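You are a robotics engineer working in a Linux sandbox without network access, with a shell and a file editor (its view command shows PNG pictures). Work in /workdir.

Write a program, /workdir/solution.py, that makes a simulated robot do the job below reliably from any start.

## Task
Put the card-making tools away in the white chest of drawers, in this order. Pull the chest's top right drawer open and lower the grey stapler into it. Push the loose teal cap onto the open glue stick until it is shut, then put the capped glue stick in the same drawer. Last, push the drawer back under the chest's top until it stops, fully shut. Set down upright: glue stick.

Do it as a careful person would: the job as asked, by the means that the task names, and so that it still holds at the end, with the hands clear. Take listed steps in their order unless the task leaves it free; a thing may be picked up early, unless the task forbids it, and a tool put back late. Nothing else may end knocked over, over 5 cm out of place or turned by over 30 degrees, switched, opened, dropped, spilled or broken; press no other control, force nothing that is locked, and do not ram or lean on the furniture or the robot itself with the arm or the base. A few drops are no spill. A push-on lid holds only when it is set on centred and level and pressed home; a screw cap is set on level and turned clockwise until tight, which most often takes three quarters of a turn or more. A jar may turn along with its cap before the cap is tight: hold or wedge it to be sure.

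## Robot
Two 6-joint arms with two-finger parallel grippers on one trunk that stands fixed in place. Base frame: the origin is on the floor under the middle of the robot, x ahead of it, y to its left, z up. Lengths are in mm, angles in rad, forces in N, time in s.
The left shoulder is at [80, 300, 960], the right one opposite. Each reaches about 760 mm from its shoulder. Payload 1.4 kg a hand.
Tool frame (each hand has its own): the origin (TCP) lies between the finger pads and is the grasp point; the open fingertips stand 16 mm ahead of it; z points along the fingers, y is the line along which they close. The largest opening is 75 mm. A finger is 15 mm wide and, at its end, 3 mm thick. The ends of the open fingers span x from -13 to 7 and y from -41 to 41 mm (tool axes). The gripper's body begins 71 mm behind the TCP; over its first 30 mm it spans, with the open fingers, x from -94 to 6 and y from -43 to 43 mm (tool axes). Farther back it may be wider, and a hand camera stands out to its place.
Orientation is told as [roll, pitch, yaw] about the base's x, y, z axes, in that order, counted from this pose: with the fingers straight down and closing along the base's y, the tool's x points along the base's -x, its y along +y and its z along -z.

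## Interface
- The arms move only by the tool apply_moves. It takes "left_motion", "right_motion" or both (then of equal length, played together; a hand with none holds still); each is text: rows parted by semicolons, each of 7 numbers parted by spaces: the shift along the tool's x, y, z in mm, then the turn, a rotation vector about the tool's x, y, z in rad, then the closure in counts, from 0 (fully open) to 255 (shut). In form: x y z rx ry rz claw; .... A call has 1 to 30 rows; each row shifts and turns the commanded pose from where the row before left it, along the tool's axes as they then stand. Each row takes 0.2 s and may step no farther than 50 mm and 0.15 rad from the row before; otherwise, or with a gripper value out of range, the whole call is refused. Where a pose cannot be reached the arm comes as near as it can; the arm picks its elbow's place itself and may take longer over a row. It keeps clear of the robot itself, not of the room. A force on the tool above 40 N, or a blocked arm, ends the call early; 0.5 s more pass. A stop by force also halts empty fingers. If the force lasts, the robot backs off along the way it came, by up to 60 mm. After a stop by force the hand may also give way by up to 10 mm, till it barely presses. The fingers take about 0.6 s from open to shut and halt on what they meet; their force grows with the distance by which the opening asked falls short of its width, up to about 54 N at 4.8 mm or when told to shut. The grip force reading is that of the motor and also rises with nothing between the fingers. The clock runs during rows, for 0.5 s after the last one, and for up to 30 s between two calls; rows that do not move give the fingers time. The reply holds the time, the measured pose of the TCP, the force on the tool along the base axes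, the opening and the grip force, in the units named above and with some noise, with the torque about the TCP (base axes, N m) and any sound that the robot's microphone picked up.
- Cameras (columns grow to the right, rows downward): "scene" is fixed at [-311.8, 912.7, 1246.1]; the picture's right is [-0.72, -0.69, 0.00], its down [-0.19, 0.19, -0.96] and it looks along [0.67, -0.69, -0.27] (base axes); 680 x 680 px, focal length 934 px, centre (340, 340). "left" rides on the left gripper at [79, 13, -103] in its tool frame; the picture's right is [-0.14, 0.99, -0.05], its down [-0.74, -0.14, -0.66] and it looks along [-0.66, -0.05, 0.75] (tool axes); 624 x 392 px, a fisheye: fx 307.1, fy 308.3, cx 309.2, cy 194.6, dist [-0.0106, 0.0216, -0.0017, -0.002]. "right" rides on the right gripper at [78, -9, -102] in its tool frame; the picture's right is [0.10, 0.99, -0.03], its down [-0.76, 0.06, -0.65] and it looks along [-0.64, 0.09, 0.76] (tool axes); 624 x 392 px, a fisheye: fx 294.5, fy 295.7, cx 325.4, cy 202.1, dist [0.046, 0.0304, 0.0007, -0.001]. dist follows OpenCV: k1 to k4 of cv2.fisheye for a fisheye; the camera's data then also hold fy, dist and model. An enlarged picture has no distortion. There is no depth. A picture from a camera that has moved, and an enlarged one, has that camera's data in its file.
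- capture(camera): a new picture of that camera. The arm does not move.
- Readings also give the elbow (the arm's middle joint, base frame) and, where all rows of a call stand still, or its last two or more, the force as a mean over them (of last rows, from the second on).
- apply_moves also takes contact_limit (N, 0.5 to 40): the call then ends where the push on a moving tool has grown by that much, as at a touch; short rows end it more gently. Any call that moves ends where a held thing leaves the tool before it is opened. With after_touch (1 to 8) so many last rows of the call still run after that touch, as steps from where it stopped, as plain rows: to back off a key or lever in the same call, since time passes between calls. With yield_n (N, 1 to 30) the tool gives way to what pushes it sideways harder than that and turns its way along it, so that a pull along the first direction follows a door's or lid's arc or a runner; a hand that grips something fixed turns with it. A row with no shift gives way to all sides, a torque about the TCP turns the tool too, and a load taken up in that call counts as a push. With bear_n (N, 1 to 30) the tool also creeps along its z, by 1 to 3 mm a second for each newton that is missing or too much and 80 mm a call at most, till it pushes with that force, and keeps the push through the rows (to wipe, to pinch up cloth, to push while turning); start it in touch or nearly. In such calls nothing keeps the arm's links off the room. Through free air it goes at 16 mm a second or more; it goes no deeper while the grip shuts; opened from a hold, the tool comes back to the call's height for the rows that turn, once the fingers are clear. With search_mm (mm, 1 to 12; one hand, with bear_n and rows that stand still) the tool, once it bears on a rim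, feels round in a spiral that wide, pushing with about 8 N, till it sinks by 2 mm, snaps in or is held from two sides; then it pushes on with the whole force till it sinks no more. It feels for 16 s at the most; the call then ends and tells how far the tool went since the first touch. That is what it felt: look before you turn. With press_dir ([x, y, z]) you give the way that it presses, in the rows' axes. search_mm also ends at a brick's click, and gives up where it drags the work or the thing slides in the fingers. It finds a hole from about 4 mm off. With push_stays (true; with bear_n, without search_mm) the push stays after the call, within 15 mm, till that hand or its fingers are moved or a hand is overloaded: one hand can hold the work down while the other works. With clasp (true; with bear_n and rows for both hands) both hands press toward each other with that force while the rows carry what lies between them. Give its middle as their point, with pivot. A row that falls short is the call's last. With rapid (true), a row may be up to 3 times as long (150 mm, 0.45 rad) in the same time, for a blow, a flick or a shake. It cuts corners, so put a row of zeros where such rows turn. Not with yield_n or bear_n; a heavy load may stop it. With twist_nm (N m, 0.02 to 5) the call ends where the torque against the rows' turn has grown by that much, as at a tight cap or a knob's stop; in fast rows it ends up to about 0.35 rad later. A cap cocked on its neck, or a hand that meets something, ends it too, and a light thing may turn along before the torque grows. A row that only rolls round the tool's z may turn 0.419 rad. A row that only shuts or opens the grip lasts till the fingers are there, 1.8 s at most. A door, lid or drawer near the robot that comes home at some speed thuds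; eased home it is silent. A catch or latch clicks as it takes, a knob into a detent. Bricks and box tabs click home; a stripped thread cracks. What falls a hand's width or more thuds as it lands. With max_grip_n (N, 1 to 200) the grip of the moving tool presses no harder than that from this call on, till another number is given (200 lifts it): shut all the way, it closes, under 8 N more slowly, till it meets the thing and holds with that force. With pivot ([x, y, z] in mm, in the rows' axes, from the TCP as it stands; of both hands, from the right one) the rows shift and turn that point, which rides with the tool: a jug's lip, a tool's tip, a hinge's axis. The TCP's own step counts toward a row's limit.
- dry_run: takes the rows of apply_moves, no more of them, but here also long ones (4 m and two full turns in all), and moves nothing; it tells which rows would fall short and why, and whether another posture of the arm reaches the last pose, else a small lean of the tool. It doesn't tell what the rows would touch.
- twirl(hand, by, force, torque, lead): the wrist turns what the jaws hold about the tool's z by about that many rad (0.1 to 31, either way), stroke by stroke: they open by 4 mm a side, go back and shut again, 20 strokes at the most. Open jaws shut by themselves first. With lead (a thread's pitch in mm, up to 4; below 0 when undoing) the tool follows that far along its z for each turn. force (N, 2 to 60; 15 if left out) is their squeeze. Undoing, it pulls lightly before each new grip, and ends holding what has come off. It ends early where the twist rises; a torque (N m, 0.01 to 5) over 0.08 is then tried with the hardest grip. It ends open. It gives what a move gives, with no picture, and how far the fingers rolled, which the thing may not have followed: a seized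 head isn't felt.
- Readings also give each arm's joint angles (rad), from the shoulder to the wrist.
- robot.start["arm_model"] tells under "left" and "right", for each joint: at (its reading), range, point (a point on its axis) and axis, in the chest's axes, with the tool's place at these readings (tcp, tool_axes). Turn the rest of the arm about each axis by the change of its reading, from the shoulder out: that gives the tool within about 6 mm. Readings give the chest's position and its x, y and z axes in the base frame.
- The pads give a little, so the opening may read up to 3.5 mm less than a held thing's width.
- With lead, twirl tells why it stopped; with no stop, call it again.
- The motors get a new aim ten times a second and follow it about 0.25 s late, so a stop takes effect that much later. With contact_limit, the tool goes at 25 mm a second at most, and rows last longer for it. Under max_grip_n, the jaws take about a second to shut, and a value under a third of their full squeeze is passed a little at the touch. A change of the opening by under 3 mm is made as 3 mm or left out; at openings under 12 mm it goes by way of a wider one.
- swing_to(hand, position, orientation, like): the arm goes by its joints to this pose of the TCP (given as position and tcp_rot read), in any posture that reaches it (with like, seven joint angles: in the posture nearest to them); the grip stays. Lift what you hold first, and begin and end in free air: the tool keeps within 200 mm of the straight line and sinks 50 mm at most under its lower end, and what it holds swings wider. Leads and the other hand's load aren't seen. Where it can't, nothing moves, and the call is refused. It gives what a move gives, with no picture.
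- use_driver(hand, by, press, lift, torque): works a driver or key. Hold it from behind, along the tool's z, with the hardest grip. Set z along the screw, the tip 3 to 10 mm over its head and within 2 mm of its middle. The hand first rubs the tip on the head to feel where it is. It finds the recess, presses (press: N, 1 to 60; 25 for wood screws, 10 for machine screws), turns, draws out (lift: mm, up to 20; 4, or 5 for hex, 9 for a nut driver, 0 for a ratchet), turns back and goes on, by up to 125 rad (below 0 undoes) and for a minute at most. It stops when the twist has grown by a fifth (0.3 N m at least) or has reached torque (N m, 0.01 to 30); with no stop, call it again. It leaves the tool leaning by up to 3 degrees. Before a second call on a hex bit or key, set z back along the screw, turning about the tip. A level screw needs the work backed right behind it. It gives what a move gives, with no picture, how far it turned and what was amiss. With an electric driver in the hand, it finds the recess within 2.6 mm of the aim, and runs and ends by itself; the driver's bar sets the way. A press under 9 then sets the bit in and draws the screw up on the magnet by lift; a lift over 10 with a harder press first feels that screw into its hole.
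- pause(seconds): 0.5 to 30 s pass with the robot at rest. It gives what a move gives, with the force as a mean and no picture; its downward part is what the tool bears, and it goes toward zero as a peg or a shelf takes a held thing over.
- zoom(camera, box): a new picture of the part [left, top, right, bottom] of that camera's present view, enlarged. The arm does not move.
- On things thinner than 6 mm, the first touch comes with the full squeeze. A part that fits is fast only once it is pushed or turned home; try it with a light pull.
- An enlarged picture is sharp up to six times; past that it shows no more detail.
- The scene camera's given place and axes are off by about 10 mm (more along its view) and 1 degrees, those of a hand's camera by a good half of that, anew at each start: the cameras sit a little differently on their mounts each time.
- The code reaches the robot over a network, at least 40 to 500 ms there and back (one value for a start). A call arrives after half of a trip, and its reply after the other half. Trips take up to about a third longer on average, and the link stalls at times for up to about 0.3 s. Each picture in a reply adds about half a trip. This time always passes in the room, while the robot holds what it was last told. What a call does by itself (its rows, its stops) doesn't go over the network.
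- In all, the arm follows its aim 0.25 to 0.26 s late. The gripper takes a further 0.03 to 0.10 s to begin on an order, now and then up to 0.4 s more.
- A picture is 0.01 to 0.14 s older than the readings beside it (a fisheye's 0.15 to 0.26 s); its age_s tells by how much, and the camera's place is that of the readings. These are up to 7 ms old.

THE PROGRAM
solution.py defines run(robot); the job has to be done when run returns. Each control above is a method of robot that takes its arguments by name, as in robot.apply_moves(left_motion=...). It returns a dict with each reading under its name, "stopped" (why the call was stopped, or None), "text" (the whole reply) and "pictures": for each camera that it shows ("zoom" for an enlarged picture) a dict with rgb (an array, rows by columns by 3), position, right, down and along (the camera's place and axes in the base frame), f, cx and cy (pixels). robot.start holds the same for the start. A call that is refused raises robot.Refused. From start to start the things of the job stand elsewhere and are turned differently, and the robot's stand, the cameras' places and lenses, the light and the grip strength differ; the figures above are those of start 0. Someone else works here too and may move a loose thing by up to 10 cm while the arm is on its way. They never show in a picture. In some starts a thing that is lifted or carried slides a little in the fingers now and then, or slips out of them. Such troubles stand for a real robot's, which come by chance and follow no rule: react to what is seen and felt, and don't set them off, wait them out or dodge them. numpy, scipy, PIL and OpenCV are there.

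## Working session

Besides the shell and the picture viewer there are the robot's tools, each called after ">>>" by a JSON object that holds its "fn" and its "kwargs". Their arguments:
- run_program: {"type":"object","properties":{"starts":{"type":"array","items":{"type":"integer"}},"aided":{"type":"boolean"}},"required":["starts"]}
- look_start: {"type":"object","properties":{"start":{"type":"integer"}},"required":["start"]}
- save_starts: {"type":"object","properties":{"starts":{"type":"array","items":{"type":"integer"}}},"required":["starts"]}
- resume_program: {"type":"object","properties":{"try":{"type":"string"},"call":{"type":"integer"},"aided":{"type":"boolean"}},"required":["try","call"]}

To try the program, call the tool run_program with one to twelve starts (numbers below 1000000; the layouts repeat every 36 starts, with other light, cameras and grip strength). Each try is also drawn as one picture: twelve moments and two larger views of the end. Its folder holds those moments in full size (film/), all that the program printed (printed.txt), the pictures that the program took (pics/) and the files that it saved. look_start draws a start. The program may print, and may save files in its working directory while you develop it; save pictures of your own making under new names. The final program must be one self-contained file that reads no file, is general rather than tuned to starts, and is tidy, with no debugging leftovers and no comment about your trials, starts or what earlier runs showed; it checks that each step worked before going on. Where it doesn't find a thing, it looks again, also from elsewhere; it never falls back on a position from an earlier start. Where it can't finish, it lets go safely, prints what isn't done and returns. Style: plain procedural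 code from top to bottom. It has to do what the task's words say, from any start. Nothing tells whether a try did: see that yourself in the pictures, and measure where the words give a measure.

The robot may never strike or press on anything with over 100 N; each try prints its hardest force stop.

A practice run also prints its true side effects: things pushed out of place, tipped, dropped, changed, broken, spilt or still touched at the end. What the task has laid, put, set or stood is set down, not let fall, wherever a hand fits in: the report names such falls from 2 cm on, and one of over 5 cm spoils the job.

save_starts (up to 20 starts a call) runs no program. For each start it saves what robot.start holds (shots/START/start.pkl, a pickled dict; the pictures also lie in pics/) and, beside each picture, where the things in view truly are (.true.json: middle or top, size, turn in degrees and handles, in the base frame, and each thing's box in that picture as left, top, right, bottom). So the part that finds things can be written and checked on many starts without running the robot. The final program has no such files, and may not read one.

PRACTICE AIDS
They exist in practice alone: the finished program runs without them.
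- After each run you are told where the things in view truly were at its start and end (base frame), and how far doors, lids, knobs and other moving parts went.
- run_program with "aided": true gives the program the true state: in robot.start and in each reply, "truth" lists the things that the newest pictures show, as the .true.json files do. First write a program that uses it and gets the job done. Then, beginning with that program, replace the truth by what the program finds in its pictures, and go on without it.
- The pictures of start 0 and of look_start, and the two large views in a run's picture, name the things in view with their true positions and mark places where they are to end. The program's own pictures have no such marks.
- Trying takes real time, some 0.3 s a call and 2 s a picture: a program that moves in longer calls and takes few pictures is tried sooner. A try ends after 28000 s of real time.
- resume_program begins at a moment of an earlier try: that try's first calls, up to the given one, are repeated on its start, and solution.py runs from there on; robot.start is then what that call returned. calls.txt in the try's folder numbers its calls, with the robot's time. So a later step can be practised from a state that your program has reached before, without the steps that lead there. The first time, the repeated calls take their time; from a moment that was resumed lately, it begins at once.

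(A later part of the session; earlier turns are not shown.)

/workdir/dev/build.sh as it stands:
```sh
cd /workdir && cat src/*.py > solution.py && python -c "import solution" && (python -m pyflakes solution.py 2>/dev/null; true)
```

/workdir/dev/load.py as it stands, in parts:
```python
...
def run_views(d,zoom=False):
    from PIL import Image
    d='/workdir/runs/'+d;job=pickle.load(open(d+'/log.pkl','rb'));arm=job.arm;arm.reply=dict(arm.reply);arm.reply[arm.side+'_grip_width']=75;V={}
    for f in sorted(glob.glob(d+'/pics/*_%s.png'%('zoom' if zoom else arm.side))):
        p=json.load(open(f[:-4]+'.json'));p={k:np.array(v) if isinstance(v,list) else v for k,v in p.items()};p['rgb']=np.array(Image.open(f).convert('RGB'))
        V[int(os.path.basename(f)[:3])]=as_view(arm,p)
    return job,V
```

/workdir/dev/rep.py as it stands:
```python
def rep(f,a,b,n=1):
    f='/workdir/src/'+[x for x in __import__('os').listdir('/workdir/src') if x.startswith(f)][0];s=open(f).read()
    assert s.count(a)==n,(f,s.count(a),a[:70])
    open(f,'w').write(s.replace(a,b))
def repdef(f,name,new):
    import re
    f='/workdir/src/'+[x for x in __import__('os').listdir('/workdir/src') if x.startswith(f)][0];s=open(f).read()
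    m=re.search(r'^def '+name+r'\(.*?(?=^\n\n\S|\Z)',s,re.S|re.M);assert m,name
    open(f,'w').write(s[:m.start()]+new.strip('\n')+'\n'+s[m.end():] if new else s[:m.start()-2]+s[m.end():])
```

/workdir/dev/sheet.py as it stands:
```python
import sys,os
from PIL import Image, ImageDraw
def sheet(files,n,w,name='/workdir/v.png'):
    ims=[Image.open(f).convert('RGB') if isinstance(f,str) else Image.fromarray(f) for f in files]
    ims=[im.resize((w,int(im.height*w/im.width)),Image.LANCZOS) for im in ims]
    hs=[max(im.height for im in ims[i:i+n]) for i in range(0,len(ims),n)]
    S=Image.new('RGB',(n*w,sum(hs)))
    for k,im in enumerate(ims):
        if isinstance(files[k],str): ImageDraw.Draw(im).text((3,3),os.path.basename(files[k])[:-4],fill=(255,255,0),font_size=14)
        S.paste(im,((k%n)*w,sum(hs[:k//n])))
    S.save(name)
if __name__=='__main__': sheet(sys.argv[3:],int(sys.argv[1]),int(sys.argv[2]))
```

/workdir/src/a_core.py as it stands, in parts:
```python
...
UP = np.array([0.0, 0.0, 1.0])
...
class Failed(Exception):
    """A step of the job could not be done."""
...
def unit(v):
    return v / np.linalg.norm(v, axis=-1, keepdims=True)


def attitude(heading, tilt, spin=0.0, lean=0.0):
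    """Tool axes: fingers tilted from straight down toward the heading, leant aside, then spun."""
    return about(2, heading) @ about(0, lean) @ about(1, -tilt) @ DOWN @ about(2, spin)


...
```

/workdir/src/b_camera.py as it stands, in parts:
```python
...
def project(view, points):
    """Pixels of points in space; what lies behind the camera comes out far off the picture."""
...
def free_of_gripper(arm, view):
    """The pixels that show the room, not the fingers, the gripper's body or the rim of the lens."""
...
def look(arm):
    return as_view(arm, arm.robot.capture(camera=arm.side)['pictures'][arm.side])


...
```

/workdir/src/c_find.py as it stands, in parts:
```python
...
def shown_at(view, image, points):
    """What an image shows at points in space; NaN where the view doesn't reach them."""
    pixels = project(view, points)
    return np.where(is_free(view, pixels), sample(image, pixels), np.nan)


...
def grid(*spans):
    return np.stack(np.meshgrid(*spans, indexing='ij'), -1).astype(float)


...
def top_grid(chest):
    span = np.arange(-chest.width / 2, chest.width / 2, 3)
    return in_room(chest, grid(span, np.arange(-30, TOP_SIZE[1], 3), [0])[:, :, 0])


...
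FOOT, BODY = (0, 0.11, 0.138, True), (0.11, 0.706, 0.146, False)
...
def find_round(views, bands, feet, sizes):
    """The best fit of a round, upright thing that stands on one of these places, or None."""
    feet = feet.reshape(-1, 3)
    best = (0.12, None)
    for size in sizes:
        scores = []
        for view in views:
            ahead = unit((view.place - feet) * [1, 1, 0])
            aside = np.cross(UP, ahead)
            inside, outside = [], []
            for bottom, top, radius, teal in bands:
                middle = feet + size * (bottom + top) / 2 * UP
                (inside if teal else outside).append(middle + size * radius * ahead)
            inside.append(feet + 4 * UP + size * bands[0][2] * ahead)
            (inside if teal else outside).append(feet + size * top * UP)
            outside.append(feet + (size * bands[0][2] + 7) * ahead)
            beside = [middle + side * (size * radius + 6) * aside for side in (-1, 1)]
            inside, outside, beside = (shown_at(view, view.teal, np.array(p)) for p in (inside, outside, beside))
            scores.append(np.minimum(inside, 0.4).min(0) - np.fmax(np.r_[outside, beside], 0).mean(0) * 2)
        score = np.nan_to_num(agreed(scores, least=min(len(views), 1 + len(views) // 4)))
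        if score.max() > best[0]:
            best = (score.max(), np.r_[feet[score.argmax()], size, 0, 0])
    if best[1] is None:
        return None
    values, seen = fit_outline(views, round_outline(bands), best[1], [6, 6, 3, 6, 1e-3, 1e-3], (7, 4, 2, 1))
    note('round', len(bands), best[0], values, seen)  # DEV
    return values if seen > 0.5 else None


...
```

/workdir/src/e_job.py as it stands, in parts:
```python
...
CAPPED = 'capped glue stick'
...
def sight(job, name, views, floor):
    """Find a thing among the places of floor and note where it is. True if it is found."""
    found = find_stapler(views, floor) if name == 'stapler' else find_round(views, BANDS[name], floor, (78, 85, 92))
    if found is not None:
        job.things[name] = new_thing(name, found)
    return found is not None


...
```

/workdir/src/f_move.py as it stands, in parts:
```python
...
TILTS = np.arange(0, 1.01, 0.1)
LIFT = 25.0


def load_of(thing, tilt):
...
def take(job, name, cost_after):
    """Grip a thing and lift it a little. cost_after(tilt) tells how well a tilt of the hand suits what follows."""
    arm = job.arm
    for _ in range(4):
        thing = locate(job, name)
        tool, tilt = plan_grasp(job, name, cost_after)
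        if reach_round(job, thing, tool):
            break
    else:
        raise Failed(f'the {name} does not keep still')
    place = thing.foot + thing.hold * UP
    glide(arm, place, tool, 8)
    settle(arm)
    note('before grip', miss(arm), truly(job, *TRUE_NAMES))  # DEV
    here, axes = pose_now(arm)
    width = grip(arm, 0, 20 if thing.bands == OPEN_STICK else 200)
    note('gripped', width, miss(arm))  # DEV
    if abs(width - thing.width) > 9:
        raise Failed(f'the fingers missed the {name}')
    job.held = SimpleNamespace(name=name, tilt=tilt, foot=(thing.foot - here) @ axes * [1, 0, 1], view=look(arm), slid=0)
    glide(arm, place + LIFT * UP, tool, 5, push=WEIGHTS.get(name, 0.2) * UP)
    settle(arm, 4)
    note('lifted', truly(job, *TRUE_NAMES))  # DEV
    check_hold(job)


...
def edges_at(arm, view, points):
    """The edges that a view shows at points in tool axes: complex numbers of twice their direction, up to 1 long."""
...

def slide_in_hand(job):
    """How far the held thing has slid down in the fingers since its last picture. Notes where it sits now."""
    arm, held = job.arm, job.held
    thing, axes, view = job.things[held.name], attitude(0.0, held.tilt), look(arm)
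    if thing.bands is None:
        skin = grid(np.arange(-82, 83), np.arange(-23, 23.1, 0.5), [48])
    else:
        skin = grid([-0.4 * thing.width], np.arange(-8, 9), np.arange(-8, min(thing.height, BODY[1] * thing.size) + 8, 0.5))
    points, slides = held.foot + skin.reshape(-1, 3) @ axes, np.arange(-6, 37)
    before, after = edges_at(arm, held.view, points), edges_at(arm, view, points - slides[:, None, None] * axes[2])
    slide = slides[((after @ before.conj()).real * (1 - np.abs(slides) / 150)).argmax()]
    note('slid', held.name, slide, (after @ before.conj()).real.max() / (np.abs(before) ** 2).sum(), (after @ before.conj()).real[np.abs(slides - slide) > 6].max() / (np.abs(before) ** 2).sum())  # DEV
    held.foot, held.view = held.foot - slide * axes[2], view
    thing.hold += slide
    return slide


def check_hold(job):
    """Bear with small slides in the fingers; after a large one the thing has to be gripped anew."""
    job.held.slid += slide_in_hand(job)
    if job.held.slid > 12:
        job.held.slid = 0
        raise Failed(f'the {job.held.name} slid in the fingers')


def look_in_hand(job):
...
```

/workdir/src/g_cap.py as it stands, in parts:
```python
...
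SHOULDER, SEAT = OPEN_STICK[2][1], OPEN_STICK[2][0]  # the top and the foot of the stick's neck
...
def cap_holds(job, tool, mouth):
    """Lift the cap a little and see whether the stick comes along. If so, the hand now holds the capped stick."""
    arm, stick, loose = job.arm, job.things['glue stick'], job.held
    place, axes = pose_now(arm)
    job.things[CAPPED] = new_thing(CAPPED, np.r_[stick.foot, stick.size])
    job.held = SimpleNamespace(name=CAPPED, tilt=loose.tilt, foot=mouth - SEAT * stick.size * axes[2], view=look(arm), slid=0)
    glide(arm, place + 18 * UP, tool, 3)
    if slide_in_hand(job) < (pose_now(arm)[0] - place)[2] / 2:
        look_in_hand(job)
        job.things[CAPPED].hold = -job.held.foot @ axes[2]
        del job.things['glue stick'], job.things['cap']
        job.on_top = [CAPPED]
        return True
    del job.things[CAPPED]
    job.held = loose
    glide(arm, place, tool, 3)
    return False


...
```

```bash
cd /workdir && grep -n "capture\|zoom" runs/021_start107/calls.txt | cut -c1-40 | awk '{printf "%s ", $0} END {print ""}' | cut -c1-300; ls runs/021_start107/pics | grep png | tr '\n' ' ' | cut -c1-1500; grep stapler runs/021_start117/trace.txt | head -9 | cut -c1-70
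```

```text
3:3 5.8 s capture 5:5 8.2 s capture 7:7 10.8 s capture 9:9 13.2 s capture 11:11 16.0 s capture 13:13 19.0 s capture 15:15 21.1 s capture 17:17 23.4 s capture 19:19 25.8 s capture 21:21 28.0 s capture 23:23 30.7 s capture 25:25 33.1 s capture 52:52 92.5 s capture 54:54 97.0 s capture 57:57 105.3 s ca
000_left.png 000_right.png 000_scene.png 004_left.png 006_left.png 008_left.png 011_left.png 013_left.png 016_left.png 018_left.png 021_left.png 023_left.png 026_left.png 028_left.png 031_left.png 066_left.png 068_left.png 072_left.png 075_left.png 080_left.png 082_left.png 088_left.png 090_left.png 093_left.png 095_left.png 098_left.png 100_left.png 116_left.png 118_left.png 121_left.png 123_left.png 128_left.png 130_left.png 133_left.png 137_left.png 139_left.png 141_left.png 142_zoom.png 158_left.png 160_left.png 163_left.png 165_left.png 169_left.png 171_left.png 176_left.png 178_left.png 181_left.png 184_left.png 188_left.png 190_left.png 194_left.png 196_left.png 200_left.png 202_left.png 206_left.png 208_left.png 213_left.png 216_left.png 218_left.png 220_left.png 223_left.png 225_left.png 229_left.png 231_left.png 233_left.png 235_left.png 236_zoom.png 239_zoom.png 242_zoom.png 246_zoom.png 249_zoom.png 265_left.png 267_left.png 268_zoom.png 271_left.png 273_left.png 275_left.png 277_left.png 279_left.png 280_zoom.png 293_left.png 295_left.png 335_left.png 337_left.png 
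160.3 stapler z877 [-14.   4. -14.] tilt 1 w34.5 f56.0 [-5. -2. -0.]
162.5 stapler z896 [-15.   5. -16.] tilt 1 w34.5 f56.0 [-0.  0. -5.]
163.6 stapler z901 [-13.   6. -15.] tilt 1 w34.5 f56.3 [-5. -3. -5.]
167.6 stapler z902 [-15.   3. -14.] tilt 1 w34.5 f55.1 [ 3.  2. -3.]
170.8 stapler z906 [-15.  -3. -15.] tilt 1 w34.5 f55.9 [-4.  0. -3.]
174.0 stapler z909 [-12.  -8. -14.] tilt 1 w34.5 f56.3 [-6.  0. -3.]
176.9 stapler z910 [-10. -11. -15.] tilt 1 w34.5 f56.1 [-8.  2. -4.]
178.4 stapler z908 [-10. -13. -14.] tilt 1 w34.5 f55.5 [-8.  1. -4.]
179.4 stapler z905 [-10. -14. -15.] tilt 1 w34.5 f56.1 [ 3. -1. -2.]
```

```bash
cd /workdir && ls runs/021_start117/pics | grep png | tr '\n' ' ' | cut -c190-520; ls runs/021_start109/pics | grep png | tr '\n' ' ' | cut -c190-450
```

```text
eft.png 067_left.png 069_left.png 073_left.png 075_left.png 081_left.png 085_left.png 087_left.png 092_left.png 096_left.png 098_left.png 102_left.png 104_left.png 110_left.png 113_left.png 115_left.png 118_left.png 120_left.png 122_left.png 140_left.png 143_left.png 146_left.png 149_left.png 153_left.png 155_left.png 161_left.pn
eft.png 068_left.png 071_left.png 075_left.png 078_left.png 082_left.png 084_left.png 087_left.png 090_left.png 092_left.png 095_left.png 097_left.png 099_left.png 111_left.png 113_left.png 117_left.png 120_left.png 123_left.png 125_left.png 130_left.png 132_le
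```

```bash
cd /workdir && python3 dev/sheet.py 3 460 runs/021_start107/pics/{165,169,171}_left.png runs/021_start117/pics/{115,118,120}_left.png runs/021_start109/pics/{092,095,097}_left.png
```

```text
(no output)
```

View /workdir/v.png

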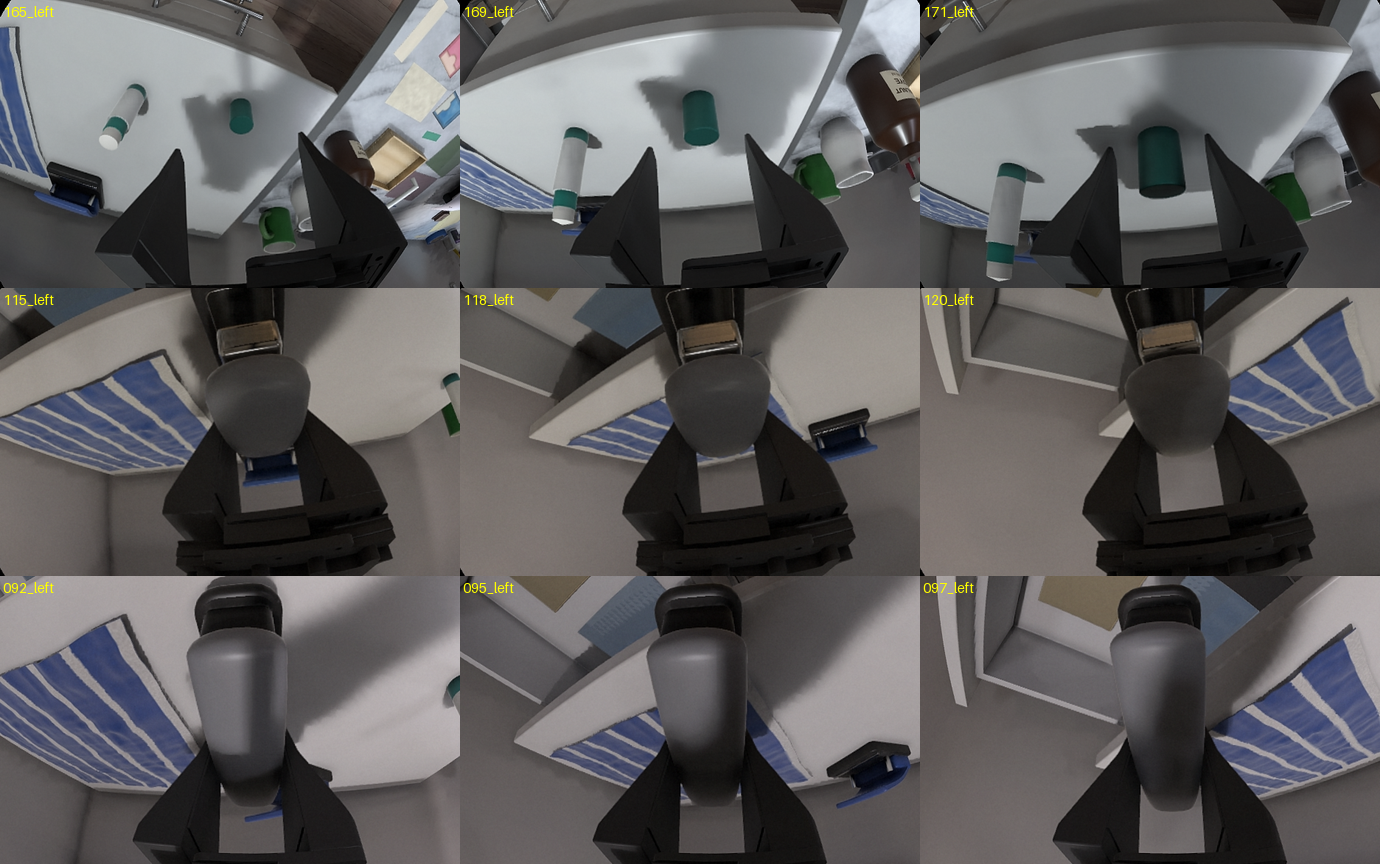

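```bash
cd /workdir && grep stapler runs/021_start109/trace.txt | head -8 | cut -c1-60; cd dev && cat > t32.py <<'E'
from load import *
job,V=run_views('021_start107');v=V[171];v.opening=58;v.free=free_of_gripper(job.arm,v)
foot=np.array([315.5,556,834.]);ahead=unit((v.place-foot)*[1,1,0])
P=np.array([foot+17*UP+13*ahead,foot+4*UP+13*ahead,foot+35*UP,foot+20*ahead])
print(shown_at(v,v.teal,P),project(v,P).round(),[v.rgb[int(p[1]),int(p[0])] for p in project(v,P)],job.arm.white)
E
python3 t32.py
```

```text
125.9 stapler z868 [  2.  -4. -20.] tilt 1 w34.7 f54.8 [-3. 
128.2 stapler z890 [  2.  -4. -21.] tilt 1 w34.7 f55.1 [ 2. 
132.2 stapler z889 [  4.  -1. -20.] tilt 0 w34.7 f55.0 [ 3. 
135.5 stapler z893 [  4.   0. -19.] tilt 1 w34.7 f54.6 [-4. 
138.8 stapler z894 [  6.   1. -20.] tilt 5 w34.7 f55.1 [-5. 
141.8 stapler z894 [  6.   2. -20.] tilt 5 w34.7 f54.6 [-6. 
146.9 stapler z723 [  7.   3. -20.] tilt 5 w34.7 f54.9 [-4. 
148.2 stapler z721 [  7.   2. -20.] tilt 5 w34.7 f55.2 [-3. 
[0.35 0.35 0.05 0.01] [[324. 204.]
 [322. 178.]
 [328. 257.]
 [320. 160.]] [array([21, 47, 44], dtype=uint8), array([12, 29, 29], dtype=uint8), array([22, 26, 26], dtype=uint8), array([59, 62, 63], dtype=uint8)] [185. 191. 194.]
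```

```bash
cd /workdir/dev && cat > p41.py <<'E'
from rep import *
rep('c_','append(feet + size * top * UP)','append(feet + (size * top - 4) * UP + size * radius * ahead)')
repdef('f_','slide_in_hand','''
def note_hold(job, name, tilt, foot):
    """Note how a thing sits in the fingers: the hand's tilt that has it upright, its foot in tool axes, and its looks."""
    thing = job.things[name]
    if thing.bands is None:
        skin = grid(np.arange(-82, 83), np.arange(-23, 23.1, 0.5), [48])
    else:
        skin = grid([-0.4 * thing.width], np.arange(-8, 9), np.arange(-8, min(thing.height, BODY[1] * thing.size) + 8, 0.5))
    skin = foot + skin.reshape(-1, 3) @ attitude(0.0, tilt)
    edges = edges_at(job.arm, look(job.arm), skin)
    job.held = SimpleNamespace(name=name, tilt=tilt, foot=foot, skin=skin, edges=edges, slid=0, bearable=SMALL_SLIDE)


def slide_in_hand(job):
    """How far the held thing has slid down in the fingers since it was gripped. Notes where it sits now."""
    held, up, slides = job.held, attitude(0.0, job.held.tilt)[2], np.arange(-6, 37)
    edges = edges_at(job.arm, look(job.arm), held.skin - slides[:, None, None] * up)
    likeness = (edges @ held.edges.conj()).real * (1 - np.abs(slides - held.slid) / 150)
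    more = slides[likeness.argmax()] - held.slid
    note('slid', held.name, held.slid + more, likeness.max() / (np.abs(held.edges) ** 2).sum(), likeness[np.abs(slides - held.slid - more) > 6].max() / (np.abs(held.edges) ** 2).sum())  # DEV
    held.foot, held.slid = held.foot - more * up, held.slid + more
    job.things[held.name].hold += more
    return held.slid
''')
repdef('f_','check_hold','''
def check_hold(job):
    """Bear with a small slide in the fingers; after a larger one the thing has to be gripped anew."""
    held = job.held
    if slide_in_hand(job) > held.bearable:
        held.bearable = np.inf
        raise Failed(f'the {held.name} slid in the fingers')
''')
rep('f_',"job.held = SimpleNamespace(name=name, tilt=tilt, foot=(thing.foot - here) @ axes * [1, 0, 1], view=look(arm), slid=0)","note_hold(job, name, tilt, (thing.foot - here) @ axes * [1, 0, 1])")
rep('g_',"job.held = SimpleNamespace(name=CAPPED, tilt=loose.tilt, foot=mouth - SEAT * stick.size * axes[2], view=look(arm), slid=0)","note_hold(job, CAPPED, loose.tilt, mouth - SEAT * stick.size * axes[2])")
rep('f_','LIFT = 25.0\n','LIFT = 25.0\nSMALL_SLIDE = 12\n')
E
python3 p41.py; cat > t33.py <<'E'
from load import *
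import sys
note=lambda *a:(print('   ',a[0],a[1],round(a[2],2),a[3][:4].round(),round(a[4],2),end=';') if a[0]=='round' else None)
for d in sorted(glob.glob('/workdir/runs/021_*'))+sorted(glob.glob('/workdir/runs/017_*')):
    job,V=run_views(d.split('/')[-1]);views=[V[k] for k in sorted(V)[1:13]];print(d[-3:],end='')
    for name in ('glue stick','cap'): sight(job,name,views,top_grid(job.chest))
    print()
E
python3 t33.py
```

```text
106round 4 0.37 [495.62 536.82 831.24  81.63   0.    -0.  ] 0.87
round 1 0.39 [337.09 549.04 832.89  76.6    0.    -0.  ] 1.

107round 4 0.33 [473.59 573.51 837.15  85.98   0.    -0.  ] 0.91
round 1 0.34 [314.2  553.61 836.36  83.53   0.     0.  ] 1.

109round 4 0.29 [328.82 533.27 834.43  91.79   0.    -0.  ] 0.86
round 1 0.39 [261.8  520.55 834.13  88.91   0.    -0.  ] 1.

116round 4 0.22 [263.75 542.89 844.2   87.26   0.    -0.  ] 0.79
round 1 0.32 [312.31 550.78 843.74  81.04   0.     0.  ] 0.88

117round 4 0.36 [424.91 748.89 846.43  80.59   0.    -0.  ] 0.92
round 1 0.39 [362.04 675.67 845.68  75.69   0.    -0.  ] 1.

118round 4 0.24 [344.07 523.05 837.12  78.2    0.    -0.  ] 0.8
round 1 0.32 [256.36 512.62 838.91  73.14   0.     0.  ] 1.

119round 4 0.39 [456.03 680.77 846.19  90.09   0.    -0.  ] 0.93
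round 1 0.4 [346.71 672.28 845.63  86.18   0.    -0.  ] 1.

120round 4 0.4 [ 548.1  -387.96  847.7    82.2    -0.      0.  ] 0.87
round 1 0.4 [ 574.9  -434.81  847.78   76.68    0.      0.  ] 1.

100round 1 0.36 [ 616.11 -511.63  842.56   84.69   -0.     -0.  ] 1.

101
102round 4 0.3 [526.55 536.27 837.13  88.17   0.    -0.  ] 0.9
round 1 0.38 [328.52 571.19 838.74  84.32   0.    -0.  ] 1.

103
104round 4 0.32 [525.78 582.44 837.73  81.74   0.    -0.  ] 0.87
round 1 0.36 [357.15 563.66 838.77  77.19   0.    -0.  ] 1.

t41round 4 0.35 [ 639.51 -523.01  839.07   81.88    0.      0.  ] 0.93
round 1 0.39 [ 611.26 -565.77  840.24   75.69    0.      0.  ] 1.
```

```bash
cd /workdir; for s in 100 101 103; do echo == $s; sed '/STEP open/q' runs/017_start$s/notes.txt | grep -v "^fit\|^stapler" | cut -c1-120; done; sh dev/build.sh
```

```text
== 100
STEP find the chest
calibrate 1215 1527 0.73 [ 0.    0.51 -0.33 -1.01  1.59  0.13] [-0.14 -0.1   0.86  1.18 -1.45 -0.3 ] 1.81
chest 534.73 [ 395.17 -660.42  845.     -2.36  732.  ] [ 396.26 -665.35  842.9    -2.34  736.34] 0.95
round 1 0.36 [ 615.6  -511.69  843.09   84.12    0.      0.  ] 1.
bar 0.5 0.99 0.46
STEP open the drawer
== 101
STEP find the chest
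calibrate 835 1030 0.8 [ 0.    0.71  0.77 -1.12  2.91  1.52] [ 1.28  0.68 -0.77  1.6   1.2   0.36] 2.07
chest 556.36 [281.16 626.55 845.    -0.1  732.  ] [286.22 637.4  833.86  -0.12 745.31] 0.98
calibrate 1342 1607 0.63 [ 0.    0.42 -0.04 -0.03  2.71  1.29] [ 1.31  0.6  -0.74  1.03  0.84  0.29] 2.06
chest 611.3 [287.12 625.92 845.    -0.1  732.  ] [286.34 633.43 841.59  -0.12 735.47] 0.98
round 4 0.34 [ 96.48 814.12 851.36  89.69   0.    -0.  ] 0.87
round 1 0.39 [ 49.32 725.26 850.39  84.11   0.     0.  ] 0.99
bar 2.5 0.88 0.12
STEP open the drawer
== 103
STEP find the chest
calibrate 1177 1396 0.63 [ 0.    0.28  0.41 -1.42  0.64 -1.56] [ 0.32  0.65 -0.44 -0.16  0.55 -0.45] 1.6
chest 604.32 [251.84 698.39 845.    -0.13 732.  ] [260.86 707.21 837.62  -0.12 741.27] 1.
calibrate 1414 1705 0.67 [ 0.   -0.13  0.13 -0.85  0.61 -1.7 ] [ 0.35  0.65 -0.43 -0.09  0.37 -0.63] 1.82
chest 531.94 [264.59 694.8  845.    -0.1  732.  ] [262.11 705.57 841.54  -0.12 739.57] 1.
round 4 0.39 [ 55.57 829.91 848.    83.69   0.     0.  ] 0.93
round 1 0.38 [  8.68 798.62 846.91  79.11   0.     0.  ] 1.
bar 1.5 0.9 0.11
STEP open the drawer
```

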